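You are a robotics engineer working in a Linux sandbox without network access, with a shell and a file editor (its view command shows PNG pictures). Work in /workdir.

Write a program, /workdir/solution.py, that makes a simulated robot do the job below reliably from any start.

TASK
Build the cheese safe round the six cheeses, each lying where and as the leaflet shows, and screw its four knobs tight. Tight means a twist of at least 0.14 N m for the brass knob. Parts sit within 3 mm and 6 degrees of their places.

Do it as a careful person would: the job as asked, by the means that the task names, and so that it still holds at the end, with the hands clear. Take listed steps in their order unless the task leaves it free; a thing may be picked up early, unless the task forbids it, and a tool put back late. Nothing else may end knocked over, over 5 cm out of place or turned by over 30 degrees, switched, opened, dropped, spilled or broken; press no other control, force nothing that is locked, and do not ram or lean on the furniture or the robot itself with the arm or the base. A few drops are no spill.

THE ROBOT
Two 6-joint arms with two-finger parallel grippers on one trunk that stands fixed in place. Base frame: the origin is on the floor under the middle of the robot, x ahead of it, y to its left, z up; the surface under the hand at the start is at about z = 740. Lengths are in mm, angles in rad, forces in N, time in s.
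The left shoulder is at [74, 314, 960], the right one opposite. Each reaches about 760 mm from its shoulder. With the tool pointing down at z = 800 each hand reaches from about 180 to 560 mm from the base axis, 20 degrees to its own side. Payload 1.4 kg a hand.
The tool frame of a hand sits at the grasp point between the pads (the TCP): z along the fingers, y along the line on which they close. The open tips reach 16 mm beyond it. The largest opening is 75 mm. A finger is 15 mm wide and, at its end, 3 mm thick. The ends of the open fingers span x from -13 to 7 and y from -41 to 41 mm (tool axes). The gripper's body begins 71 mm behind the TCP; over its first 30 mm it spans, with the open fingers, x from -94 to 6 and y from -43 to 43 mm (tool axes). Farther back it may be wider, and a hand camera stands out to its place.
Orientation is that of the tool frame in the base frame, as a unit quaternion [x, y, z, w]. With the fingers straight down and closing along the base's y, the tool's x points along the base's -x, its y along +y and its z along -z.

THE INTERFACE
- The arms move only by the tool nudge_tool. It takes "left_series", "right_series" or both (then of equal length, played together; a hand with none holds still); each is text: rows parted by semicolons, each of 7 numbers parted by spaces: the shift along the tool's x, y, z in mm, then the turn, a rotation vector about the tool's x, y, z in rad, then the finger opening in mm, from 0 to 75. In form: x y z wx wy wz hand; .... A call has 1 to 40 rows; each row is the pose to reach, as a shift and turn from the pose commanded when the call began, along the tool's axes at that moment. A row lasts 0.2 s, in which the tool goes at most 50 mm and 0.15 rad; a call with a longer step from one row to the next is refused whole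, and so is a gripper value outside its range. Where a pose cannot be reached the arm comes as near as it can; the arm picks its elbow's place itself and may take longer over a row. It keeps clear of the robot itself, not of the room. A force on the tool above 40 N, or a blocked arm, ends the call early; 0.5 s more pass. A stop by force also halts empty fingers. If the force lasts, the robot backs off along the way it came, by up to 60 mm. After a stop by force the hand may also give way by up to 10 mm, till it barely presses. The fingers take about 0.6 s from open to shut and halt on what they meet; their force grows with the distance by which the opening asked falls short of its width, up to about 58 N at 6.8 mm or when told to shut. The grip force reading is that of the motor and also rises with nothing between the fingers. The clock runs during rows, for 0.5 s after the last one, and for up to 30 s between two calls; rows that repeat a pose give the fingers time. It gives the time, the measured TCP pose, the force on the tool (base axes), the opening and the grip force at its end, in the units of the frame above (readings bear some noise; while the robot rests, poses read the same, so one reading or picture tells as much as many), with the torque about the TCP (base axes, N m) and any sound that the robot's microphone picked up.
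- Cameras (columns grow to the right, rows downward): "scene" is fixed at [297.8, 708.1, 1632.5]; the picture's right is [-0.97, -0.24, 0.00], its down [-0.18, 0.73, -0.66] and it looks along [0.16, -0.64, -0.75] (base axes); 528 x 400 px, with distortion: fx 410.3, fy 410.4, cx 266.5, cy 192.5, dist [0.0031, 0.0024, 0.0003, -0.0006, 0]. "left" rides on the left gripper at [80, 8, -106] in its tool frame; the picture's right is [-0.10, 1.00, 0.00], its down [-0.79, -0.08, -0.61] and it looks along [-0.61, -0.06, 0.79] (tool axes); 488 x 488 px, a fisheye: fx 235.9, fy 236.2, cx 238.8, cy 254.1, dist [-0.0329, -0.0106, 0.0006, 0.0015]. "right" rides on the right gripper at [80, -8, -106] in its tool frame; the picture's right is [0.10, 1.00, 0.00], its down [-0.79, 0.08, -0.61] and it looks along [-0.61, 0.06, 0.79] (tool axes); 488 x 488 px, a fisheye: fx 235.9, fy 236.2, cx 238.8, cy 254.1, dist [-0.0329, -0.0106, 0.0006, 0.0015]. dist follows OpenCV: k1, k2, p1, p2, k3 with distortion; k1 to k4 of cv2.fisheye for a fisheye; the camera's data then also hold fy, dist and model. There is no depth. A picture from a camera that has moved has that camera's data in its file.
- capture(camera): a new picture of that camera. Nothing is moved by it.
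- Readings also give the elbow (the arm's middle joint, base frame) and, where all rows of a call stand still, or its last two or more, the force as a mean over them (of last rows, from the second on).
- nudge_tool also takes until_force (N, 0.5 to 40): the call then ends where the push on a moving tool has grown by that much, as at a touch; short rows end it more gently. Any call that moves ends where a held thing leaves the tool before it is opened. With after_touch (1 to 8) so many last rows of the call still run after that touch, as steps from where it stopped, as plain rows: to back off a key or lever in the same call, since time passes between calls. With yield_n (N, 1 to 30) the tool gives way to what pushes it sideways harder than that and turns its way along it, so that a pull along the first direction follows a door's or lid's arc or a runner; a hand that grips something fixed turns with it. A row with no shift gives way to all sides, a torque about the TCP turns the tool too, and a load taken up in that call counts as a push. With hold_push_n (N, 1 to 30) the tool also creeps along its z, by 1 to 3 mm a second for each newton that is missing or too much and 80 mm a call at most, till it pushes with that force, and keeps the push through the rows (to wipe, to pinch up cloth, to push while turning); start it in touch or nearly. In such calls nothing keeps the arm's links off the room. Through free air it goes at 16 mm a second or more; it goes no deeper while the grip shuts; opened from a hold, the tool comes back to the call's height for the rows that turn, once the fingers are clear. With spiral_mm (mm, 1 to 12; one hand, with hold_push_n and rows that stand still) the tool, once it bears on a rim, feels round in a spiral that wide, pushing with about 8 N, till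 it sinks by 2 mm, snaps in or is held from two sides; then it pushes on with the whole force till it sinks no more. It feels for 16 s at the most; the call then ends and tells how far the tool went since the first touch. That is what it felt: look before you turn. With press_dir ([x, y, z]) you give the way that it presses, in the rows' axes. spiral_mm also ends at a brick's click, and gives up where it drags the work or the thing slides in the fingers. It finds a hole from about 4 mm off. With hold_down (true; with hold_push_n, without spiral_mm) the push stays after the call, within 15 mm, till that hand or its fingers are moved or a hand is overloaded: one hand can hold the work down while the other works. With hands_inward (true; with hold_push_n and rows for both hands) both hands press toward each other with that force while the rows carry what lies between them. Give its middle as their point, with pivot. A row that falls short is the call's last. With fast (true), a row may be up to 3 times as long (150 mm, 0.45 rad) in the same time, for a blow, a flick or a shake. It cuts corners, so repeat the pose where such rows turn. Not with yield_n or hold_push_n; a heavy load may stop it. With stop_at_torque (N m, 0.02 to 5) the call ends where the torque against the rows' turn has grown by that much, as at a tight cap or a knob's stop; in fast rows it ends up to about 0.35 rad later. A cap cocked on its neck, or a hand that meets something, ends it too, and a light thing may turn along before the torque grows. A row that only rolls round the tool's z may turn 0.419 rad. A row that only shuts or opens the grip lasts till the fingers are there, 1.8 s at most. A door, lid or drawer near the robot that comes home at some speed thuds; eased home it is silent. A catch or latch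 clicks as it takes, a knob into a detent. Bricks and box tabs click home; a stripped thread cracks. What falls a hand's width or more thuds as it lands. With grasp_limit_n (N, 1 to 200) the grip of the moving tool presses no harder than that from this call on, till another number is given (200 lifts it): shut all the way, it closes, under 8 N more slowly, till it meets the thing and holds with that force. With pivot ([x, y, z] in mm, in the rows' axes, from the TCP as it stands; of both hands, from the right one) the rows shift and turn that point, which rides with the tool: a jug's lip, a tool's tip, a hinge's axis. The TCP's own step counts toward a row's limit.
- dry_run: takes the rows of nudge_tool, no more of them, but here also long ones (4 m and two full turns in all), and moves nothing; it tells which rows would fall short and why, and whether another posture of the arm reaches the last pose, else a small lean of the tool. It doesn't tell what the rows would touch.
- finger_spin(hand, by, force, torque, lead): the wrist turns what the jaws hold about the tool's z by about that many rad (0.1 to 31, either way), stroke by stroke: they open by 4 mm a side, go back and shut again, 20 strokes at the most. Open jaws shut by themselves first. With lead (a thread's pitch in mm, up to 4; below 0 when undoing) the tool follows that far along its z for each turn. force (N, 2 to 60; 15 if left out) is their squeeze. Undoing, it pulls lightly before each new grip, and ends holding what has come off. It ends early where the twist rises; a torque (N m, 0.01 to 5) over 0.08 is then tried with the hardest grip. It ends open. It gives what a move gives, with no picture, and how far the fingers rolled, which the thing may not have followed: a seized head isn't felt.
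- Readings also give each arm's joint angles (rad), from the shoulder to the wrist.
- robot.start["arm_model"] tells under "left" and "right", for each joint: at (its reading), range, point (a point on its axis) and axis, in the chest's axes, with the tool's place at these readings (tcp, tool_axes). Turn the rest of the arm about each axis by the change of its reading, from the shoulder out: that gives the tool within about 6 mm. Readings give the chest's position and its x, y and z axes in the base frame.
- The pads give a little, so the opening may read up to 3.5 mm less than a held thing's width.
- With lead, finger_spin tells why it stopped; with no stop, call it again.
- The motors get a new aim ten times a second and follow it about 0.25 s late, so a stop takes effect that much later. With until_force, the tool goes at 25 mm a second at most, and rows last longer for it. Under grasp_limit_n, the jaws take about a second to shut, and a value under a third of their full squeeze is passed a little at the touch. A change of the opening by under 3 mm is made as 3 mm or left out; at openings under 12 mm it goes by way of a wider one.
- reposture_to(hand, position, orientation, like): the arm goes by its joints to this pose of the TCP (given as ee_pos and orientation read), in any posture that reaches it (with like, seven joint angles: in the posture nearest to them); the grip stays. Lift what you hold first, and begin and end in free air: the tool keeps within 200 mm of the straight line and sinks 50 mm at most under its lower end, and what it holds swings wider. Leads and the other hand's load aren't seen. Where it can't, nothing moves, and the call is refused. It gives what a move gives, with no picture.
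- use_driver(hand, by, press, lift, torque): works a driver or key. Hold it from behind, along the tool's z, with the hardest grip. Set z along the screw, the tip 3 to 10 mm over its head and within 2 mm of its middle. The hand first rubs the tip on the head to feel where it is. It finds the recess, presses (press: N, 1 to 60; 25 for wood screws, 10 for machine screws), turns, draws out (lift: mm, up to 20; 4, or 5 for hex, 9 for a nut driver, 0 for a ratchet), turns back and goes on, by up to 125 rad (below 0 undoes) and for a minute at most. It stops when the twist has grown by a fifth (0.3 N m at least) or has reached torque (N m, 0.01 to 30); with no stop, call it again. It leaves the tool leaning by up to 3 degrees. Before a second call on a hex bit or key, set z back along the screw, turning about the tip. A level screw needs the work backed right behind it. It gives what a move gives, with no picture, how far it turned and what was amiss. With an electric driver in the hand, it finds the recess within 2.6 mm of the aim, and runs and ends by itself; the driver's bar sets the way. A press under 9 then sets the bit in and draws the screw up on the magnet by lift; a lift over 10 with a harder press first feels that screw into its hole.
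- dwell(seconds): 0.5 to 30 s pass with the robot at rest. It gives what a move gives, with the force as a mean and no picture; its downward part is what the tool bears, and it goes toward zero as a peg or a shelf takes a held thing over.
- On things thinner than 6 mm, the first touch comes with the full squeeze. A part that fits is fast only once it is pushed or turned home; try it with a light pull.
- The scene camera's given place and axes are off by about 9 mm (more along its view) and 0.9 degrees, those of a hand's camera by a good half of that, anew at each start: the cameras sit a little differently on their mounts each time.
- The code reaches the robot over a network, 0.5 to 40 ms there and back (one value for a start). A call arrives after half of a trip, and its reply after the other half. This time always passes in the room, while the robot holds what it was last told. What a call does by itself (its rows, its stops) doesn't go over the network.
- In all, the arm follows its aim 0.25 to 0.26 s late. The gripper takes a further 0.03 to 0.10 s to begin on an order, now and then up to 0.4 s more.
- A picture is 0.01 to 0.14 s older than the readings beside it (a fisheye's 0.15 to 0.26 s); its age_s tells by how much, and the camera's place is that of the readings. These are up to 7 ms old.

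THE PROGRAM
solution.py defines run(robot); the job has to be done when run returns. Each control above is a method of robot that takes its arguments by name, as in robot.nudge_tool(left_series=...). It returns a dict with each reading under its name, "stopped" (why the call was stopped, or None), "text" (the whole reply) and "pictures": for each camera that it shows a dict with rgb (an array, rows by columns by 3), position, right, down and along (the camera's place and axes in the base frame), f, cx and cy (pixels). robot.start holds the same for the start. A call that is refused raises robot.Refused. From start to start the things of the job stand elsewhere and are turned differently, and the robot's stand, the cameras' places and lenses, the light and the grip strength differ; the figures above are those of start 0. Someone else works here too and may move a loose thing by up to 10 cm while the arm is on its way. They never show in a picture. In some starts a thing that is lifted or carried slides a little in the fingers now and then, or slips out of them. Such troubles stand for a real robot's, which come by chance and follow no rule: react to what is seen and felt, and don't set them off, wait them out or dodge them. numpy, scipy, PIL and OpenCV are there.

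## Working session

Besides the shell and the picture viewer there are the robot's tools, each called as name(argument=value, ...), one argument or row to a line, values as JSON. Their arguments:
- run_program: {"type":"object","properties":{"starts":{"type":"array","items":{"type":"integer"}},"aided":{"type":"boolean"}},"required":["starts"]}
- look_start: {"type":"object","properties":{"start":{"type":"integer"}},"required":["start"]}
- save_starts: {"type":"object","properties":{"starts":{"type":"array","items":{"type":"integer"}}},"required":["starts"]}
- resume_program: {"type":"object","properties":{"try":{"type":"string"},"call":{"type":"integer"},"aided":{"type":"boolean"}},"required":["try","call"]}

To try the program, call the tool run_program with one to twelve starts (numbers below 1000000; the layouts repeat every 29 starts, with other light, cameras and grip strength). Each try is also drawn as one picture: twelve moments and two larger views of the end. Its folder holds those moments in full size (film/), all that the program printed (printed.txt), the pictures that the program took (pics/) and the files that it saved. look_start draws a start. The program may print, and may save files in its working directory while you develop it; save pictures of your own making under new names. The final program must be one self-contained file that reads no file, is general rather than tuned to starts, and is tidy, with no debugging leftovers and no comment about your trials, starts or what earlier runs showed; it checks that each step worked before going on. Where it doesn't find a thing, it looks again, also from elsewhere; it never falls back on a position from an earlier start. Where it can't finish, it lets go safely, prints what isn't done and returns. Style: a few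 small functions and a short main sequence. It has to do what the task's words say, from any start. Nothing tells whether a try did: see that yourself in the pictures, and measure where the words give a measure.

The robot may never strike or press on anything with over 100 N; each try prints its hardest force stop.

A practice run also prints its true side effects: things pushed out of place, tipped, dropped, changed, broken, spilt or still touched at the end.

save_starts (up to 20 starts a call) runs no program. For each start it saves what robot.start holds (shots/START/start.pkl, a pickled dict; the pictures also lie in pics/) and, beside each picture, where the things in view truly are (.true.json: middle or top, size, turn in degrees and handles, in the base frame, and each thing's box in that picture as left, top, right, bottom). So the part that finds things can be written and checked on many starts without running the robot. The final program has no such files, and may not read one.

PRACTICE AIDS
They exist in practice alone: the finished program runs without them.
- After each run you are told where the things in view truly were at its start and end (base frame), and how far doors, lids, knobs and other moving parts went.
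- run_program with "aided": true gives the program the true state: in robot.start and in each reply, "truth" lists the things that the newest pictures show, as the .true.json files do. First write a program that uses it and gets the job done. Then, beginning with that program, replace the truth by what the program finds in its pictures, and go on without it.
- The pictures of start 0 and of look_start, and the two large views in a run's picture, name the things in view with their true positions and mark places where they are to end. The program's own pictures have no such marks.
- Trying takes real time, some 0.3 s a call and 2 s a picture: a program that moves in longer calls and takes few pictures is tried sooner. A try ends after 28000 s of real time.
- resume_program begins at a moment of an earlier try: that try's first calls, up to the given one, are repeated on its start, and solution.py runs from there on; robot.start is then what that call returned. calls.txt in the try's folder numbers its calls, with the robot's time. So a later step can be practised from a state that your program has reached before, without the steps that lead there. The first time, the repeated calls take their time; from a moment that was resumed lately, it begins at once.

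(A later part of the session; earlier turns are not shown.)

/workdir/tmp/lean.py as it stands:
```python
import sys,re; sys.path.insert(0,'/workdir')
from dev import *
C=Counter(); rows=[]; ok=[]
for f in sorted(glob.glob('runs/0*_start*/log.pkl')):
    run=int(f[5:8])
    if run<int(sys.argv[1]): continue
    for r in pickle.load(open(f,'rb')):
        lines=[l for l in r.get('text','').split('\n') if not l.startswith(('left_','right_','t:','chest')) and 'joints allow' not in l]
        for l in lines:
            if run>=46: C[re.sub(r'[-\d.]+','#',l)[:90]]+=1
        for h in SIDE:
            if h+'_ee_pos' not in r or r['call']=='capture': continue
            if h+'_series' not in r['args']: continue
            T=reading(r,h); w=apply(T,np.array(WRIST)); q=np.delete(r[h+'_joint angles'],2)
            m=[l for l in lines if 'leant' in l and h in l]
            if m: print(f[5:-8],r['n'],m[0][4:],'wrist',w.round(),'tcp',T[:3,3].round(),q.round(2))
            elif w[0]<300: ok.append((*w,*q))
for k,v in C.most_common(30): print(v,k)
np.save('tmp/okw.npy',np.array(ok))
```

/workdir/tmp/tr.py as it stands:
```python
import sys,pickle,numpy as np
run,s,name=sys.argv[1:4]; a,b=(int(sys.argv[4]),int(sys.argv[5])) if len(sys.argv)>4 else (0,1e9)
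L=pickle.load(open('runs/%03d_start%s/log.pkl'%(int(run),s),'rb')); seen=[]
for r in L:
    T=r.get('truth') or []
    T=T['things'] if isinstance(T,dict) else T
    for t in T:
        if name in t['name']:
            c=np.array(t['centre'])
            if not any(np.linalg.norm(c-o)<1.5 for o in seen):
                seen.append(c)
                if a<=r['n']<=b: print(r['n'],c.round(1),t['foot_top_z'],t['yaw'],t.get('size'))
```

run_program(
  starts=[205,206,207,208,209,210,211,212,213,214,215,216],
  aided=true,
)

```text
start 205: the program ran to its end; ended at 2408 s after 1261 calls; force stops 0; side effects: none; picture: runs/056_start205/film.png
truly, at the start (base frame, mm): marble base middle [487.0, -132.0, 752.0], turned -86.0 degrees; grooved post middle [359.0, 326.0, 820.0], turned 80.0 degrees; grooved post middle [350.0, 277.0, 820.0], turned 80.0 degrees; grooved post middle [342.0, 228.0, 820.0], turned 80.0 degrees; grooved post middle [333.0, 179.0, 820.0], turned 80.0 degrees; short gauze panel middle [456.0, 126.0, 800.0], turned -73.0 degrees; short gauze panel middle [492.0, 137.0, 800.0], turned -73.0 degrees; long gauze panel middle [529.0, 148.0, 800.0], turned -73.0 degrees; long gauze panel middle [565.0, 159.0, 800.0], turned -73.0 degrees; slatted shelf middle [302.0, -459.0, 768.0], turned -93.0 degrees; wooden roof middle [490.0, -430.0, 758.0], turned -88.0 degrees; round white cheese middle [309.0, 16.0, 757.0], turned -102.0 degrees; pyramid cheese middle [335.0, -151.0, 759.0], turned -4.0 degrees; round yellow cheese middle [291.0, -65.0, 753.0], turned 67.0 degrees; heart cheese middle [336.0, -297.0, 752.0], turned 168.0 degrees; log cheese middle [240.0, 391.0, 754.0], turned -128.0 degrees
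truly, at the end (base frame, mm): marble base middle [353.0, -113.0, 752.0], turned -75.0 degrees; grooved post middle [308.0, -230.0, 822.0], turned 12.0 degrees; grooved post middle [452.0, -190.0, 822.0], turned 102.0 degrees; short gauze panel middle [380.0, -210.0, 818.0], turned -164.0 degrees; long gauze panel middle [281.0, -133.0, 818.0], turned -74.0 degrees; long gauze panel middle [426.0, -93.0, 818.0], turned -74.0 degrees; slatted shelf middle [354.0, -114.0, 792.0], turned 105.0 degrees; wooden roof middle [354.0, -113.0, 892.0], turned -74.0 degrees; round white cheese middle [367.0, -162.0, 781.0], turned -51.0 degrees; brass knob middle [452.0, -190.0, 895.0], turned -149.0 degrees; brass knob middle [308.0, -230.0, 895.0], turned 128.0 degrees; brass knob middle [254.0, -37.0, 895.0], turned -174.0 degrees; brass knob middle [399.0, 3.0, 895.0], turned 167.0 degrees; post holder middle [346.0, 253.0, 751.0], turned -100.0 degrees

start 206: the program ran to its end; ended at 2323 s after 1227 calls; force stops 0; side effects: none; picture: runs/056_start206/film.png
truly, at the start (base frame, mm): marble base middle [638.0, -130.0, 752.0], turned -96.0 degrees; grooved post middle [490.0, 291.0, 820.0], turned 93.0 degrees; grooved post middle [493.0, 241.0, 820.0], turned 93.0 degrees; grooved post middle [496.0, 191.0, 820.0], turned 93.0 degrees; grooved post middle [499.0, 141.0, 820.0], turned 93.0 degrees; short gauze panel middle [604.0, 169.0, 800.0], turned -106.0 degrees; short gauze panel middle [641.0, 158.0, 800.0], turned -106.0 degrees; long gauze panel middle [677.0, 148.0, 800.0], turned -106.0 degrees; long gauze panel middle [714.0, 138.0, 800.0], turned -106.0 degrees; slatted shelf middle [381.0, -524.0, 768.0], turned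 -94.0 degrees; wooden roof middle [558.0, -453.0, 758.0], turned -89.0 degrees; round white cheese middle [473.0, -145.0, 757.0], turned -133.0 degrees; pyramid cheese middle [415.0, -353.0, 759.0], turned -98.0 degrees; round yellow cheese middle [373.0, -46.0, 753.0], turned 14.0 degrees; heart cheese middle [344.0, -380.0, 752.0], turned 5.0 degrees; log cheese middle [341.0, 325.0, 754.0], turned -20.0 degrees
truly, at the end (base frame, mm): marble base middle [403.0, -57.0, 752.0], turned -91.0 degrees; grooved post middle [329.0, 43.0, 822.0], turned -94.0 degrees; grooved post middle [327.0, -157.0, 822.0], turned -4.0 degrees; grooved post middle [479.0, 42.0, 822.0], turned 176.0 degrees; grooved post middle [477.0, -158.0, 822.0], turned 86.0 degrees; short gauze panel middle [405.0, 43.0, 818.0], turned 0.0 degrees; short gauze panel middle [402.0, -157.0, 818.0], turned 0.0 degrees; long gauze panel middle [328.0, -56.0, 818.0], turned -90.0 degrees; long gauze panel middle [478.0, -58.0, 818.0], turned -90.0 degrees; slatted shelf middle [404.0, -57.0, 792.0], turned 89.0 degrees; wooden roof middle [403.0, -56.0, 892.0], turned -91.0 degrees; round white cheese middle [403.0, -111.0, 781.0], turned -15.0 degrees; pyramid cheese middle [404.0, -58.0, 783.0], turned -91.0 degrees; round yellow cheese middle [402.0, -5.0, 777.0], turned 19.0 degrees; heart cheese middle [402.0, -109.0, 832.0], turned 90.0 degrees; brass knob middle [479.0, 42.0, 895.0], turned 82.0 degrees

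start 207: the program ran to its end; ended at 1995 s after 1031 calls; force stops 0; side effects: none; picture: runs/056_start207/film.png
truly, at the start (base frame, mm): marble base middle [536.0, -66.0, 752.0], turned -101.0 degrees; grooved post middle [314.0, 281.0, 820.0], turned 94.0 degrees; grooved post middle [317.0, 231.0, 820.0], turned 94.0 degrees; grooved post middle [321.0, 181.0, 820.0], turned 94.0 degrees; grooved post middle [324.0, 131.0, 820.0], turned 94.0 degrees; short gauze panel middle [428.0, 208.0, 800.0], turned -88.0 degrees; short gauze panel middle [466.0, 209.0, 800.0], turned -88.0 degrees; long gauze panel middle [504.0, 210.0, 800.0], turned -88.0 degrees; long gauze panel middle [541.0, 212.0, 800.0], turned -88.0 degrees; slatted shelf middle [270.0, -498.0, 768.0], turned -85.0 degrees; wooden roof middle [469.0, -410.0, 758.0], turned 102.0 degrees; round white cheese middle [226.0, -122.0, 757.0], turned 34.0 degrees; pyramid cheese middle [303.0, -183.0, 759.0], turned -97.0 degrees; round yellow cheese middle [232.0, -304.0, 753.0], turned -138.0 degrees; heart cheese middle [230.0, 47.0, 752.0], turned 86.0 degrees; log cheese middle [448.0, 419.0, 754.0], turned -39.0 degrees
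truly, at the end (base frame, mm): marble base middle [344.0, -78.0, 752.0], turned -91.0 degrees; grooved post middle [271.0, 23.0, 822.0], turned -95.0 degrees; grooved post middle [417.0, -180.0, 822.0], turned 85.0 degrees; grooved post middle [267.0, -177.0, 822.0], turned -5.0 degrees; short gauze panel middle [342.0, -178.0, 818.0], turned 179.0 degrees; short gauze panel middle [347.0, 22.0, 818.0], turned -1.0 degrees; long gauze panel middle [269.0, -77.0, 818.0], turned -91.0 degrees; long gauze panel middle [419.0, -80.0, 818.0], turned -91.0 degrees; slatted shelf middle [343.0, -78.0, 792.0], turned 89.0 degrees; wooden roof middle [344.0, -80.0, 892.0], turned 89.0 degrees; round white cheese middle [343.0, -131.0, 781.0], turned -122.0 degrees; pyramid cheese middle [344.0, -80.0, 783.0], turned -91.0 degrees; heart cheese middle [342.0, -130.0, 832.0], turned 89.0 degrees; log cheese middle [342.0, -79.0, 834.0], turned -91.0 degrees; brass knob middle [417.0, -180.0, 895.0], turned -156.0 degrees; brass knob middle [421.0, 20.0, 895.0], turned -2.0 degrees

start 208: the program ran to its end; ended at 2204 s after 1183 calls; force stops 0; side effects: none; picture: runs/056_start208/film.png
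truly, at the start (base frame, mm): marble base middle [611.0, 11.0, 752.0], turned -173.0 degrees; grooved post middle [327.0, 410.0, 820.0], turned 92.0 degrees; grooved post middle [329.0, 360.0, 820.0], turned 92.0 degrees; grooved post middle [331.0, 310.0, 820.0], turned 92.0 degrees; grooved post middle [333.0, 260.0, 820.0], turned 92.0 degrees; short gauze panel middle [550.0, 313.0, 800.0], turned -94.0 degrees; short gauze panel middle [588.0, 311.0, 800.0], turned -94.0 degrees; long gauze panel middle [626.0, 309.0, 800.0], turned -94.0 degrees; long gauze panel middle [664.0, 306.0, 800.0], turned -94.0 degrees; slatted shelf middle [328.0, -374.0, 768.0], turned -92.0 degrees; wooden roof middle [522.0, -396.0, 758.0], turned -98.0 degrees; round white cheese middle [293.0, 51.0, 757.0], turned -46.0 degrees; pyramid cheese middle [362.0, -236.0, 759.0], turned -39.0 degrees; round yellow cheese middle [552.0, -198.0, 753.0], turned -53.0 degrees; heart cheese middle [442.0, -185.0, 752.0], turned 78.0 degrees; log cheese middle [313.0, -53.0, 754.0], turned 52.0 degrees
truly, at the end (base frame, mm): marble base middle [369.0, 30.0, 752.0], turned 177.0 degrees; grooved post middle [266.0, -40.0, 822.0], turned -6.0 degrees; grooved post middle [465.0, -49.0, 822.0], turned 84.0 degrees; long gauze panel middle [366.0, -45.0, 818.0], turned 178.0 degrees; slatted shelf middle [369.0, 31.0, 792.0], turned -3.0 degrees; wooden roof middle [368.0, 30.0, 892.0], turned -3.0 degrees; round yellow cheese middle [420.0, 29.0, 777.0], turned -81.0 degrees; brass knob middle [266.0, -40.0, 895.0], turned -132.0 degrees; brass knob middle [472.0, 101.0, 895.0], turned -126.0 degrees; brass knob middle [273.0, 110.0, 895.0], turned -69.0 degrees; brass knob middle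 [465.0, -49.0, 895.0], turned -143.0 degrees; post holder middle [330.0, 335.0, 751.0], turned -88.0 degrees; panel holder middle [572.0, 325.0, 750.0], turned -112.0 degrees

start 209: the program ran to its end; ended at 2576 s after 1325 calls; force stops 0; side effects: none; picture: runs/056_start209/film.png
truly, at the start (base frame, mm): marble base middle [652.0, -94.0, 752.0], turned -169.0 degrees; grooved post middle [444.0, 314.0, 820.0], turned 90.0 degrees; grooved post middle [443.0, 264.0, 820.0], turned 90.0 degrees; grooved post middle [443.0, 214.0, 820.0], turned 90.0 degrees; grooved post middle [443.0, 164.0, 820.0], turned 90.0 degrees; short gauze panel middle [587.0, 205.0, 800.0], turned -102.0 degrees; short gauze panel middle [624.0, 197.0, 800.0], turned -102.0 degrees; long gauze panel middle [661.0, 189.0, 800.0], turned -102.0 degrees; long gauze panel middle [699.0, 181.0, 800.0], turned -102.0 degrees; slatted shelf middle [400.0, -484.0, 768.0], turned 77.0 degrees; wooden roof middle [606.0, -394.0, 758.0], turned -89.0 degrees; round white cheese middle [307.0, 208.0, 757.0], turned 67.0 degrees; pyramid cheese middle [343.0, -303.0, 759.0], turned 43.0 degrees; round yellow cheese middle [453.0, -327.0, 753.0], turned -179.0 degrees; heart cheese middle [468.0, -213.0, 752.0], turned 175.0 degrees; log cheese middle [378.0, -166.0, 754.0], turned -158.0 degrees
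truly, at the end (base frame, mm): marble base middle [396.0, -40.0, 752.0], turned -91.0 degrees; grooved post middle [323.0, 61.0, 823.0], turned -95.0 degrees; grooved post middle [320.0, -139.0, 823.0], turned -4.0 degrees; grooved post middle [473.0, 59.0, 822.0], turned 176.0 degrees; grooved post middle [469.0, -141.0, 823.0], turned 87.0 degrees; short gauze panel middle [394.0, -140.0, 818.0], turned 180.0 degrees; short gauze panel middle [398.0, 60.0, 818.0], turned 179.0 degrees; long gauze panel middle [321.0, -39.0, 818.0], turned 89.0 degrees; long gauze panel middle [471.0, -41.0, 818.0], turned 89.0 degrees; slatted shelf middle [397.0, -40.0, 792.0], turned -91.0 degrees; wooden roof middle [395.0, -41.0, 892.0], turned -91.0 degrees; round white cheese middle [394.0, -92.0, 781.0], turned -81.0 degrees; pyramid cheese middle [394.0, -39.0, 783.0], turned -1.0 degrees; heart cheese middle [395.0, -92.0, 832.0], turned 89.0 degrees; brass knob middle [323.0, 61.0, 895.0], turned -110.0 degrees; brass knob middle [320.0, -139.0, 895.0], turned 149.0 degrees

start 210: the program ran to its end; ended at 2241 s after 1188 calls; force stops 0; side effects: none; picture: runs/056_start210/film.png
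truly, at the start (base frame, mm): marble base middle [636.0, -79.0, 752.0], turned 167.0 degrees; grooved post middle [413.0, 292.0, 820.0], turned 96.0 degrees; grooved post middle [418.0, 243.0, 820.0], turned 96.0 degrees; grooved post middle [423.0, 193.0, 820.0], turned 96.0 degrees; grooved post middle [428.0, 143.0, 820.0], turned 96.0 degrees; short gauze panel middle [647.0, 159.0, 800.0], turned -73.0 degrees; short gauze panel middle [683.0, 170.0, 800.0], turned -73.0 degrees; long gauze panel middle [720.0, 182.0, 800.0], turned -73.0 degrees; long gauze panel middle [756.0, 193.0, 800.0], turned -73.0 degrees; slatted shelf middle [397.0, -473.0, 768.0], turned -77.0 degrees; wooden roof middle [595.0, -425.0, 758.0], turned -94.0 degrees; round white cheese middle [336.0, 207.0, 757.0], turned -56.0 degrees; pyramid cheese middle [443.0, -190.0, 759.0], turned -162.0 degrees; round yellow cheese middle [297.0, -139.0, 753.0], turned 31.0 degrees; heart cheese middle [335.0, -230.0, 752.0], turned 165.0 degrees; log cheese middle [424.0, 56.0, 754.0], turned -133.0 degrees
truly, at the end (base frame, mm): marble base middle [412.0, -38.0, 752.0], turned 180.0 degrees; grooved post middle [313.0, 37.0, 822.0], turned -93.0 degrees; grooved post middle [312.0, -113.0, 822.0], turned -4.0 degrees; grooved post middle [513.0, 37.0, 822.0], turned 176.0 degrees; grooved post middle [512.0, -113.0, 822.0], turned 86.0 degrees; short gauze panel middle [313.0, -37.0, 818.0], turned -90.0 degrees; short gauze panel middle [513.0, -39.0, 818.0], turned -90.0 degrees; long gauze panel middle [413.0, 37.0, 818.0], turned 0.0 degrees; long gauze panel middle [412.0, -113.0, 818.0], turned 0.0 degrees; slatted shelf middle [412.0, -38.0, 792.0], turned 0.0 degrees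; wooden roof middle [412.0, -37.0, 892.0], turned 0.0 degrees; round white cheese middle [464.0, -38.0, 781.0], turned 37.0 degrees; pyramid cheese middle [411.0, -38.0, 783.0], turned -90.0 degrees; round yellow cheese middle [359.0, -37.0, 777.0], turned 152.0 degrees; heart cheese middle [465.0, -38.0, 832.0], turned -180.0 degrees; log cheese middle [413.0, -38.0, 834.0], turned -180.0 degrees

start 211: the program ran to its end; ended at 2114 s after 1058 calls; force stops 0; side effects: none; picture: runs/056_start211/film.png
truly, at the start (base frame, mm): marble base middle [489.0, -76.0, 752.0], turned -89.0 degrees; grooved post middle [318.0, 302.0, 820.0], turned 99.0 degrees; grooved post middle [326.0, 252.0, 820.0], turned 99.0 degrees; grooved post middle [334.0, 203.0, 820.0], turned 99.0 degrees; grooved post middle [342.0, 154.0, 820.0], turned 99.0 degrees; short gauze panel middle [448.0, 201.0, 800.0], turned -103.0 degrees; short gauze panel middle [485.0, 192.0, 800.0], turned -103.0 degrees; long gauze panel middle [522.0, 184.0, 800.0], turned -103.0 degrees; long gauze panel middle [559.0, 175.0, 800.0], turned -103.0 degrees; slatted shelf middle [271.0, -467.0, 768.0], turned -82.0 degrees; wooden roof middle [465.0, -390.0, 758.0], turned -81.0 degrees; round white cheese middle [236.0, -65.0, 757.0], turned 138.0 degrees; pyramid cheese middle [346.0, -184.0, 759.0], turned -124.0 degrees; round yellow cheese middle [264.0, -206.0, 753.0], turned -42.0 degrees; heart cheese middle [233.0, -318.0, 752.0], turned -71.0 degrees; log cheese middle [268.0, 57.0, 754.0], turned -128.0 degrees
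truly, at the end (base frame, mm): marble base middle [347.0, -79.0, 752.0], turned -89.0 degrees; grooved post middle [271.0, 20.0, 822.0], turned -93.0 degrees; grooved post middle [273.0, -179.0, 822.0], turned -3.0 degrees; grooved post middle [423.0, -178.0, 822.0], turned 87.0 degrees; short gauze panel middle [348.0, -178.0, 818.0], turned -179.0 degrees; long gauze panel middle [272.0, -80.0, 818.0], turned -89.0 degrees; long gauze panel middle [422.0, -77.0, 818.0], turned -89.0 degrees; slatted shelf middle [347.0, -79.0, 792.0], turned 91.0 degrees; wooden roof middle [346.0, -79.0, 892.0], turned -90.0 degrees; round white cheese middle [346.0, -132.0, 781.0], turned 80.0 degrees; pyramid cheese middle [348.0, -76.0, 783.0], turned -89.0 degrees; heart cheese middle [347.0, -130.0, 832.0], turned 91.0 degrees; brass knob middle [423.0, -178.0, 895.0], turned 53.0 degrees; brass knob middle [271.0, 20.0, 895.0], turned -104.0 degrees; brass knob middle [421.0, 22.0, 895.0], turned -145.0 degrees; brass knob middle [273.0, -179.0, 895.0], turned -15.0 degrees

start 212: the program ran to its end; ended at 2276 s after 1169 calls; force stops 0; side effects: none; picture: runs/056_start212/film.png
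truly, at the start (base frame, mm): marble base middle [549.0, -197.0, 752.0], turned -90.0 degrees; grooved post middle [475.0, 151.0, 820.0], turned 93.0 degrees; grooved post middle [478.0, 101.0, 820.0], turned 93.0 degrees; grooved post middle [480.0, 51.0, 820.0], turned 93.0 degrees; grooved post middle [483.0, 1.0, 820.0], turned 93.0 degrees; short gauze panel middle [598.0, 104.0, 800.0], turned -93.0 degrees; short gauze panel middle [636.0, 103.0, 800.0], turned -93.0 degrees; long gauze panel middle [674.0, 101.0, 800.0], turned -93.0 degrees; long gauze panel middle [712.0, 99.0, 800.0], turned -93.0 degrees; slatted shelf middle [411.0, -508.0, 768.0], turned -105.0 degrees; wooden roof middle [602.0, -458.0, 758.0], turned -93.0 degrees; round white cheese middle [731.0, -90.0, 757.0], turned 62.0 degrees; pyramid cheese middle [329.0, -118.0, 759.0], turned -72.0 degrees; round yellow cheese middle [335.0, -256.0, 753.0], turned 132.0 degrees; heart cheese middle [408.0, -252.0, 752.0], turned -85.0 degrees; log cheese middle [356.0, 46.0, 754.0], turned -93.0 degrees
truly, at the end (base frame, mm): marble base middle [434.0, -191.0, 752.0], turned -91.0 degrees; grooved post middle [360.0, -90.0, 822.0], turned -95.0 degrees; grooved post middle [357.0, -290.0, 822.0], turned -5.0 degrees; grooved post middle [507.0, -292.0, 822.0], turned 86.0 degrees; grooved post middle [510.0, -93.0, 822.0], turned 177.0 degrees; short gauze panel middle [432.0, -291.0, 818.0], turned 179.0 degrees; short gauze panel middle [435.0, -91.0, 818.0], turned -1.0 degrees; long gauze panel middle [358.0, -190.0, 818.0], turned -90.0 degrees; slatted shelf middle [434.0, -191.0, 792.0], turned 89.0 degrees; wooden roof middle [433.0, -192.0, 892.0], turned -90.0 degrees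; round white cheese middle [433.0, -243.0, 781.0], turned -169.0 degrees; pyramid cheese middle [432.0, -191.0, 783.0], turned 179.0 degrees; round yellow cheese middle [435.0, -140.0, 777.0], turned -74.0 degrees; log cheese middle [434.0, -192.0, 834.0], turned -91.0 degrees; square cheese middle [435.0, -138.0, 832.0], turned 180.0 degrees; brass knob middle [360.0, -90.0, 895.0], turned -117.0 degrees

start 213: the program ran to its end; ended at 2642 s after 1378 calls; force stops 0; side effects: none; picture: runs/056_start213/film.png
truly, at the start (base frame, mm): marble base middle [678.0, -27.0, 752.0], turned 82.0 degrees; grooved post middle [441.0, 386.0, 820.0], turned 78.0 degrees; grooved post middle [430.0, 337.0, 820.0], turned 78.0 degrees; grooved post middle [420.0, 288.0, 820.0], turned 78.0 degrees; grooved post middle [410.0, 239.0, 820.0], turned 78.0 degrees; short gauze panel middle [516.0, 241.0, 800.0], turned -91.0 degrees; short gauze panel middle [554.0, 241.0, 800.0], turned -91.0 degrees; long gauze panel middle [592.0, 240.0, 800.0], turned -91.0 degrees; long gauze panel middle [630.0, 240.0, 800.0], turned -91.0 degrees; slatted shelf middle [370.0, -295.0, 768.0], turned -88.0 degrees; wooden roof middle [555.0, -361.0, 758.0], turned -96.0 degrees; round white cheese middle [721.0, 181.0, 757.0], turned -145.0 degrees; pyramid cheese middle [512.0, 48.0, 759.0], turned -173.0 degrees; round yellow cheese middle [479.0, -149.0, 753.0], turned -31.0 degrees; heart cheese middle [354.0, -39.0, 752.0], turned 140.0 degrees; log cheese middle [501.0, -74.0, 754.0], turned -68.0 degrees
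truly, at the end (base frame, mm): marble base middle [409.0, -16.0, 752.0], turned 75.0 degrees; grooved post middle [363.0, 100.0, 822.0], turned -109.0 degrees; grooved post middle [454.0, -132.0, 823.0], turned 74.0 degrees; grooved post middle [310.0, -93.0, 823.0], turned -19.0 degrees; short gauze panel middle [382.0, -112.0, 818.0], turned -15.0 degrees; slatted shelf middle [408.0, -16.0, 792.0], turned 75.0 degrees; wooden roof middle [410.0, -16.0, 892.0], turned -106.0 degrees; round white cheese middle [395.0, -65.0, 781.0], turned 131.0 degrees; heart cheese middle [394.0, -65.0, 832.0], turned 75.0 degrees; brass knob middle [363.0, 100.0, 895.0], turned -105.0 degrees; brass knob middle [310.0, -93.0, 895.0], turned -163.0 degrees; brass knob middle [453.0, -132.0, 895.0], turned -61.0 degrees; brass knob middle [508.0, 60.0, 895.0], turned 64.0 degrees; post holder middle [425.0, 313.0, 751.0], turned -102.0 degrees

start 214: the program ran to its end; ended at 2133 s after 1046 calls; force stops 0; side effects: none; picture: runs/056_start214/film.png
truly, at the start (base frame, mm): marble base middle [551.0, -46.0, 752.0], turned -90.0 degrees; grooved post middle [347.0, 387.0, 820.0], turned 102.0 degrees; grooved post middle [357.0, 338.0, 820.0], turned 102.0 degrees; grooved post middle [367.0, 289.0, 820.0], turned 102.0 degrees; grooved post middle [377.0, 240.0, 820.0], turned 102.0 degrees; short gauze panel middle [460.0, 313.0, 800.0], turned -88.0 degrees; short gauze panel middle [498.0, 314.0, 800.0], turned -88.0 degrees; long gauze panel middle [536.0, 315.0, 800.0], turned -88.0 degrees; long gauze panel middle [574.0, 316.0, 800.0], turned -88.0 degrees; slatted shelf middle [322.0, -365.0, 768.0], turned -85.0 degrees; wooden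 roof middle [540.0, -310.0, 758.0], turned 1.0 degrees; round white cheese middle [688.0, 140.0, 757.0], turned 98.0 degrees; pyramid cheese middle [388.0, 168.0, 759.0], turned -173.0 degrees; round yellow cheese middle [379.0, 52.0, 753.0], turned 154.0 degrees; heart cheese middle [389.0, -173.0, 752.0], turned 18.0 degrees; log cheese middle [261.0, 405.0, 754.0], turned -153.0 degrees
truly, at the end (base frame, mm): marble base middle [356.0, 15.0, 752.0], turned -89.0 degrees; grooved post middle [279.0, 114.0, 822.0], turned -92.0 degrees; grooved post middle [434.0, -83.0, 822.0], turned 88.0 degrees; grooved post middle [284.0, -86.0, 822.0], turned -2.0 degrees; short gauze panel middle [359.0, -84.0, 818.0], turned 2.0 degrees; long gauze panel middle [282.0, 14.0, 818.0], turned 92.0 degrees; slatted shelf middle [357.0, 15.0, 792.0], turned 91.0 degrees; wooden roof middle [356.0, 15.0, 892.0], turned 91.0 degrees; round white cheese middle [357.0, -36.0, 781.0], turned 3.0 degrees; heart cheese middle [357.0, -37.0, 832.0], turned 91.0 degrees; brass knob middle [429.0, 117.0, 895.0], turned -169.0 degrees; brass knob middle [284.0, -86.0, 895.0], turned 175.0 degrees; brass knob middle [279.0, 114.0, 895.0], turned 28.0 degrees; brass knob middle [434.0, -83.0, 895.0], turned -40.0 degrees; post holder middle [362.0, 313.0, 751.0], turned -78.0 degrees; panel holder middle [518.0, 315.0, 750.0], turned -88.0 degrees

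start 215: the program ran to its end; ended at 2649 s after 1285 calls; force stops 0; side effects: none; picture: runs/056_start215/film.png
truly, at the start (base frame, mm): marble base middle [700.0, -56.0, 752.0], turned 15.0 degrees; grooved post middle [422.0, 317.0, 820.0], turned 64.0 degrees; grooved post middle [401.0, 272.0, 820.0], turned 64.0 degrees; grooved post middle [379.0, 227.0, 820.0], turned 64.0 degrees; grooved post middle [357.0, 182.0, 820.0], turned 64.0 degrees; short gauze panel middle [535.0, 201.0, 800.0], turned -88.0 degrees; short gauze panel middle [573.0, 202.0, 800.0], turned -88.0 degrees; long gauze panel middle [611.0, 204.0, 800.0], turned -88.0 degrees; long gauze panel middle [649.0, 205.0, 800.0], turned -88.0 degrees; slatted shelf middle [395.0, -497.0, 768.0], turned -105.0 degrees; wooden roof middle [607.0, -416.0, 758.0], turned -86.0 degrees; round white cheese middle [432.0, -81.0, 757.0], turned 89.0 degrees; pyramid cheese middle [489.0, -172.0, 759.0], turned 131.0 degrees; round yellow cheese middle [357.0, -50.0, 753.0], turned -90.0 degrees; heart cheese middle [368.0, -342.0, 752.0], turned -79.0 degrees; log cheese middle [397.0, -170.0, 754.0], turned 103.0 degrees
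truly, at the end (base frame, mm): marble base middle [403.0, -41.0, 752.0], turned 86.0 degrees; grooved post middle [335.0, 64.0, 822.0], turned -98.0 degrees; grooved post middle [321.0, -136.0, 822.0], turned -8.0 degrees; grooved post middle [485.0, 53.0, 822.0], turned 172.0 degrees; grooved post middle [470.0, -146.0, 822.0], turned 83.0 degrees; short gauze panel middle [411.0, 58.0, 818.0], turned -4.0 degrees; short gauze panel middle [396.0, -141.0, 818.0], turned -3.0 degrees; long gauze panel middle [478.0, -46.0, 818.0], turned -94.0 degrees; long gauze panel middle [328.0, -36.0, 818.0], turned -94.0 degrees; slatted shelf middle [403.0, -42.0, 792.0], turned 86.0 degrees; wooden roof middle [404.0, -41.0, 892.0], turned -94.0 degrees; round white cheese middle [398.0, -92.0, 781.0], turned 21.0 degrees; pyramid cheese middle [401.0, -41.0, 783.0], turned 86.0 degrees; heart cheese middle [400.0, -94.0, 832.0], turned 85.0 degrees; brass knob middle [335.0, 64.0, 895.0], turned 169.0 degrees; brass knob middle [321.0, -136.0, 895.0], turned -99.0 degrees

start 216: the program ran to its end; ended at 2239 s after 1136 calls; force stops 0; side effects: none; picture: runs/056_start216/film.png
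truly, at the start (base frame, mm): marble base middle [646.0, -74.0, 752.0], turned 178.0 degrees; grooved post middle [433.0, 309.0, 820.0], turned 90.0 degrees; grooved post middle [433.0, 259.0, 820.0], turned 90.0 degrees; grooved post middle [433.0, 209.0, 820.0], turned 90.0 degrees; grooved post middle [433.0, 159.0, 820.0], turned 90.0 degrees; short gauze panel middle [565.0, 160.0, 800.0], turned -67.0 degrees; short gauze panel middle [600.0, 175.0, 800.0], turned -67.0 degrees; long gauze panel middle [635.0, 190.0, 800.0], turned -67.0 degrees; long gauze panel middle [670.0, 204.0, 800.0], turned -67.0 degrees; slatted shelf middle [416.0, -578.0, 768.0], turned 89.0 degrees; wooden roof middle [558.0, -376.0, 758.0], turned 2.0 degrees; round white cheese middle [364.0, 208.0, 757.0], turned 96.0 degrees; pyramid cheese middle [341.0, 116.0, 759.0], turned 112.0 degrees; round yellow cheese middle [317.0, -258.0, 753.0], turned 4.0 degrees; heart cheese middle [386.0, -240.0, 752.0], turned 94.0 degrees; log cheese middle [426.0, -11.0, 754.0], turned -28.0 degrees
truly, at the end (base frame, mm): marble base middle [426.0, -18.0, 752.0], turned 102.0 degrees; grooved post middle [332.0, 64.0, 822.0], turned -81.0 degrees; grooved post middle [374.0, -132.0, 822.0], turned 9.0 degrees; grooved post middle [521.0, -100.0, 822.0], turned 100.0 degrees; short gauze panel middle [447.0, -116.0, 818.0], turned 12.0 degrees; long gauze panel middle [353.0, -34.0, 818.0], turned -77.0 degrees; long gauze panel middle [499.0, -2.0, 818.0], turned -78.0 degrees; slatted shelf middle [427.0, -19.0, 792.0], turned -78.0 degrees; wooden roof middle [427.0, -18.0, 892.0], turned 103.0 degrees; round yellow cheese middle [436.0, -68.0, 777.0], turned -75.0 degrees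; square cheese middle [438.0, -70.0, 832.0], turned 102.0 degrees; brass knob middle [332.0, 64.0, 895.0], turned 153.0 degrees; brass knob middle [478.0, 96.0, 895.0], turned 95.0 degrees; brass knob middle [374.0, -132.0, 895.0], turned 87.0 degrees; brass knob middle [521.0, -100.0, 895.0], turned -143.0 degrees; post holder middle [430.0, 232.0, 751.0], turned -89.0 degrees
```

```bash
cd /workdir && grep -E "TROUBLE|trouble|DONE|Trace" runs/056_start*/notes.txt | cut -c1-200 | head -60; export OMP_NUM_THREADS=1; python tmp/lean.py 56 | grep leant | head
```

```text
runs/056_start205/notes.txt:[ 861  1420] TROUBLE stopped in row 5 (right hand): the held thing left the tool; the commanded pose is now the measured one
runs/056_start205/notes.txt:[1260  2400] ALL DONE
runs/056_start206/notes.txt:[  29    84] TROUBLE the white is not where it should be
runs/056_start206/notes.txt:[ 578  1046] TROUBLE something is in the way of the left hand
runs/056_start206/notes.txt:[ 609  1118] TROUBLE something is in the way of the left hand
runs/056_start206/notes.txt:[1226  2316] ALL DONE
runs/056_start207/notes.txt:[1030  1989] ALL DONE
runs/056_start208/notes.txt:[ 372   664] TROUBLE the square is not where it should be
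runs/056_start208/notes.txt:[1182  2198] ALL DONE
runs/056_start209/notes.txt:[ 658  1172] TROUBLE a finger missed its hole in the panel rack
runs/056_start209/notes.txt:[ 676  1217] TROUBLE a finger missed its hole in the panel rack
runs/056_start209/notes.txt:[ 833  1505] trouble the long has slid too far in the fingers
runs/056_start209/notes.txt:[ 836  1509] trouble the long has slid too far in the fingers
runs/056_start209/notes.txt:[ 837  1512] TROUBLE the long has slid too far in the fingers
runs/056_start209/notes.txt:[1324  2570] ALL DONE
runs/056_start210/notes.txt:[1187  2235] ALL DONE
runs/056_start211/notes.txt:[ 331   647] TROUBLE the log is not where it should be
runs/056_start211/notes.txt:[1057  2106] ALL DONE
runs/056_start212/notes.txt:[  29    85] TROUBLE the pyramid is not where it should be
runs/056_start212/notes.txt:[ 187   401] TROUBLE the white has slid too far in the fingers
runs/056_start212/notes.txt:[ 493   910] TROUBLE stopped in row 16 (left hand): the held thing left the tool; the commanded pose is now the measured one
runs/056_start212/notes.txt:[1167  2267] TROUBLE a pose was out of reach
runs/056_start212/notes.txt:[1168  2269] ALL DONE
runs/056_start213/notes.txt:[ 350   683] TROUBLE the white is out of reach
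runs/056_start213/notes.txt:[ 391   750] TROUBLE the white is not where it should be
runs/056_start213/notes.txt:[ 594  1085] TROUBLE stopped in row 5 (left hand): the held thing left the tool; the commanded pose is now the measured one
runs/056_start213/notes.txt:[ 895  1562] TROUBLE stopped in row 4 (left hand): the held thing left the tool; the commanded pose is now the measured one
runs/056_start213/notes.txt:[ 989  1739] TROUBLE stopped in row 5 (right hand): the held thing left the tool; the commanded pose is now the measured one
runs/056_start213/notes.txt:[1377  2634] ALL DONE
runs/056_start214/notes.txt:[ 104   234] TROUBLE the heart is not where it should be
runs/056_start214/notes.txt:[1045  2127] ALL DONE
runs/056_start215/notes.txt:[ 290   631] TROUBLE stopped in row 5 (right hand): the held thing left the tool; the commanded pose is now the measured one
runs/056_start215/notes.txt:[ 346   730] trouble stopped in row 8 (right hand): the held thing left the tool; the commanded pose is now the measured one
runs/056_start215/notes.txt:[ 347   731] TROUBLE stopped in row 8 (right hand): the held thing left the tool; the commanded pose is now the measured one
runs/056_start215/notes.txt:[ 912  1636] trouble stopped in row 6 (left hand): the held thing left the tool; the commanded pose is now the measured one
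runs/056_start215/notes.txt:[ 913  1637] TROUBLE stopped in row 6 (left hand): the held thing left the tool; the commanded pose is now the measured one
runs/056_start215/notes.txt:[1284  2643] ALL DONE
runs/056_start216/notes.txt:[1135  2234] ALL DONE
```

```bash
cd /workdir && export OMP_NUM_THREADS=1; python tmp/tr.py 56 211 pyramid | tail -8 | cut -c1-200; grep -i "inspected" runs/056_start211/notes.txt | cut -c1-200 | head -20; ls; ls runs/056_start211
```

```text
180 [346. -80. 787.] [768.0, 806.0] -89.0 [46.0, 46.0, 38.0]
186 [344. -79. 783.] [764.0, 802.0] -89.0 [46.0, 46.0, 38.0]
244 [343. -75. 814.] [794.0, 833.0] -89.0 [46.0, 46.0, 38.0]
246 [346. -77. 827.] [807.0, 846.0] -89.0 [46.0, 46.0, 38.0]
248 [348. -76. 789.] [770.0, 809.0] -89.0 [46.0, 46.0, 38.0]
249 [347. -77. 787.] [767.0, 806.0] -89.0 [46.0, 46.0, 38.0]
252 [348. -76. 785.] [766.0, 804.0] -89.0 [46.0, 46.0, 38.0]
253 [348. -76. 783.] [764.0, 802.0] -89.0 [46.0, 46.0, 38.0]
[ 236   474]   inspected pyramid [-0.   2.1 -0.2] 2.42 0.72
[ 236   474]   inspected white [ -53.4    1.1 -149.2] 1.79 0.6
[ 236   474]   inspected yellow [ 51.1   0.4 178.2] 1.05 0.73
[ 261   525]   inspected pyramid [ 2.  -1.3  0.7] 2.56 0.75
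[ 261   525]   inspected white [ -53.5    1.1 -148.3] 1.86 0.56
[ 261   525]   inspected yellow [ 51.    0.3 179.4] 1.0 0.7
[ 289   571]   inspected shelf [ -0.3  -0.1 179.9] 0.44 0.74
[ 349   716]   inspected shelf [ -0.4  -0.4 180. ] 0.61 0.76
[ 349   716]   inspected heart [-51.9   0.8  -0.3] 1.3 0.73
[ 396   800]   inspected heart [-51.9   0.7  -0.1] 1.27 0.68
[ 396   800]   inspected log [0.3 0.3 0.1] 1.09 0.74
[ 396   800]   inspected square [ 52.3  -1.  178.6] 1.17 0.72
[ 676  1238]   inspected post [-100.6  -75.5    1.2] 0.81 0.61
[ 676  1238]   inspected post [ 98.8 -74.9  90.1] 1.17 0.52
[ 676  1238]   inspected post [-100.4   76.3  -89.6] 1.37 0.67
[ 676  1238]   inspected post [  99.4   75.6 -179.5] 0.85 0.71
[ 676  1238]   inspected short [-99.9  -1.1  90. ] 1.12 0.72
[ 676  1238]   inspected long [   1.3   75.6 -179.8] 1.49 0.81
[ 676  1238]   inspected short [ 99.3   1.1 -90.2] 1.27 0.51
[ 676  1238]   inspected long [  1.6 -75.4 180. ] 1.63 0.73
ba.py
bias.py
boot.py
build.sh
det.py
dev.py
dev0.py
dims.py
ed.py
ev.py
fake.py
fake2.py
fit2.py
fit3.py
fit4.py
fit5.py
fitarm.py
go.sh
insp.py
kin.py
lay.py
mon.sh
moved.py
ms.py
notes.txt
old
pics
rep.sh
rp.py
runs
shots
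show.sh
solution.py
src
start0
strip.py
study.py
study2.py
sv.py
sv2.py
tmp
tools.py
z.py
calls.txt
ck_based.pkl
ck_cleared.pkl
ck_heart289.pkl
ck_knob707.pkl
ck_knob746.pkl
ck_knob774.pkl
ck_knob798.pkl
ck_log329.pkl
ck_log349.pkl
ck_long579.pkl
ck_long614.pkl
ck_look335.pkl
ck_look345.pkl
ck_post396.pkl
ck_post422.pkl
ck_post453.pkl
ck_post481.pkl
ck_pyramid164.pkl
ck_pyramid236.pkl
ck_roof676.pkl
ck_screw1001.pkl
ck_screw823.pkl
ck_screw889.pkl
ck_screw945.pkl
ck_shelf261.pkl
ck_short511.pkl
ck_short545.pkl
ck_square371.pkl
ck_survey.pkl
ck_white189.pkl
ck_yellow212.pkl
film
film.png
log.pkl
notes.txt
pics
printed.txt
snaps
solution.py
```

```bash
cd /workdir && cat insp.py | head -40; cat tmp/tr.py; wc -l src/*.py; grep -n "^def \|^class " src/h_main.py
```

```text
"""true errors of the loose things after placement, against the believed ones; pecks per part"""
exec(open('/workdir/dev.py').read())
import re
run=int(sys.argv[1])
for d in sorted(glob.glob('/workdir/runs/%03d_start*'%run)):
    s=int(d.split('start')[-1]); L={r['n']:r for r in log(run,s)}; out=[]; pk=[]
    for line in open(d+'/notes.txt'):
        if 'PICK' in line: pk.append([line.split('PICK ')[1][:2],0])
        if '  try' in line: pk[-1][1]+=1
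        if 'inspected' in line:
            n=int(line[1:5]); T={}
            for m in range(n-60,n+1):
                for t in L.get(m,{}).get('truth',[]): T[KIND.get(t['name'])]=t
            k,v,miss=re.search(r'inspected (\w+) \[(.*?)\] (\S+)',line).groups(); e=''
            if k in T and 'base' in T:
                B=T['base']; p=rot(-B['yaw']*DEG*EZ)@(np.array(T[k]['centre'])-B['centre']); e='/%.1f'%np.linalg.norm(abs(p[:2])-abs(PLACES[k][0][:2,3]))
            out.append('%s %.1f%s'%(k[:2],float(miss),e))
    print(s,', '.join(out[:12]),'|',' '.join('%s%d'%tuple(p) for p in pk if p[1]>1))
import sys,pickle,numpy as np
run,s,name=sys.argv[1:4]; a,b=(int(sys.argv[4]),int(sys.argv[5])) if len(sys.argv)>4 else (0,1e9)
L=pickle.load(open('runs/%03d_start%s/log.pkl'%(int(run),s),'rb')); seen=[]
for r in L:
    T=r.get('truth') or []
    T=T['things'] if isinstance(T,dict) else T
    for t in T:
        if name in t['name']:
            c=np.array(t['centre'])
            if not any(np.linalg.norm(c-o)<1.5 for o in seen):
                seen.append(c)
                if a<=r['n']<=b: print(r['n'],c.round(1),t['foot_top_z'],t['yaw'],t.get('size'))
   155 src/a_math.py
   200 src/b_shapes.py
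   364 src/c_belief.py
   311 src/d_find.py
   167 src/e_motion.py
   263 src/f_plan.py
   667 src/g_job.py
   633 src/h_main.py
    17 src/x2.py
    32 src/x3.py
    13 src/x4.py
    33 src/x5.py
    17 src/x6.py
    34 src/x7.py
    29 src/x8.py
    71 src/x_log.py
  3006 total
5:def least_sum(cost):
12:def building_cost(job, kind, sites):
23:def site_cost(job, sites, short=8.0):
32:def room_for(job, *movers):
37:def in_the_way(room, thing, goals):
43:def choose_site(job, gain):
58:def pinch_wall(job, arm, thing, wall):
77:def haul(holds, start, goal, drag):
91:def slide(job, thing, walls, goal):
113:def plan_pull(job, site):
130:def plan_tow(job, site, terrain):
145:def lanes(thing, walls, goals):
155:def taking_cost(job, thing, *without, built=False):
160:def can_take(job, thing, *without):
164:def make_room(job, thing):
181:def clear_away(job, thing, lane, way):
187:def keep_in_reach(job, thing):
196:def clear_and_slide(job, thing, small, walls, *goals):
206:def pull_base(job, gain):
217:def rack_places(job, wanted, room):
234:def turn_rack(job, wanted=None):
266:def place_of(thing):
271:def offset(thing):
276:def guides_of(job, kind, local):
282:def mouth(job, local, guides):
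293:def waiting_place(arm, goal):
302:def feel_stud(job, knob, top):
309:def peck(arm, rim):
325:def in_line(thing, goal):
331:def is_home(thing, goal):
336:def approach(job, arm, local, guides):
350:def enter(job, arm, local):
379:def plug(job, arm, local):
401:def misfit(thing, place):
407:def on_support(job, kind, place):
412:def off_place(job, thing):
416:def left_to_do(job, kind):
424:def next_move(job, kind):
437:def install(job, kind):
465:def inspect(job, things):
495:def can_turn(arm, tools):
499:def stroke_angles(arm, places):
508:def plan_stroke(job, place):
519:def wrench(arm, path):
533:def stroke(arm, knob, path):
546:def screw(job, knob):
570:def advance(job):
589:def bring_base(job):
596:def build(job):
603:def tidy_up(job):
609:def stand_clear(job):
621:def run(robot):
```

```bash
cd /workdir && export OMP_NUM_THREADS=1; python tmp/tr.py 56 211 base | tail -8 | cut -c1-200; cat runs/056_start211/printed.txt | tail -30 | cut -c1-250
```

```text
1 [489. -76. 752.] [740.0, 764.0] -89.0 [240.0, 190.0, 24.0]
151 [473. -76. 752.] [740.0, 764.0] -90.0 [240.0, 190.0, 24.0]
152 [442. -76. 752.] [740.0, 764.0] -90.0 [240.0, 190.0, 24.0]
153 [411. -77. 752.] [740.0, 764.0] -90.0 [240.0, 190.0, 24.0]
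154 [382. -78. 752.] [740.0, 764.0] -90.0 [240.0, 190.0, 24.0]
155 [350. -78. 752.] [740.0, 764.0] -90.0 [240.0, 190.0, 24.0]
156 [348. -79. 752.] [740.0, 764.0] -89.0 [240.0, 190.0, 24.0]
```

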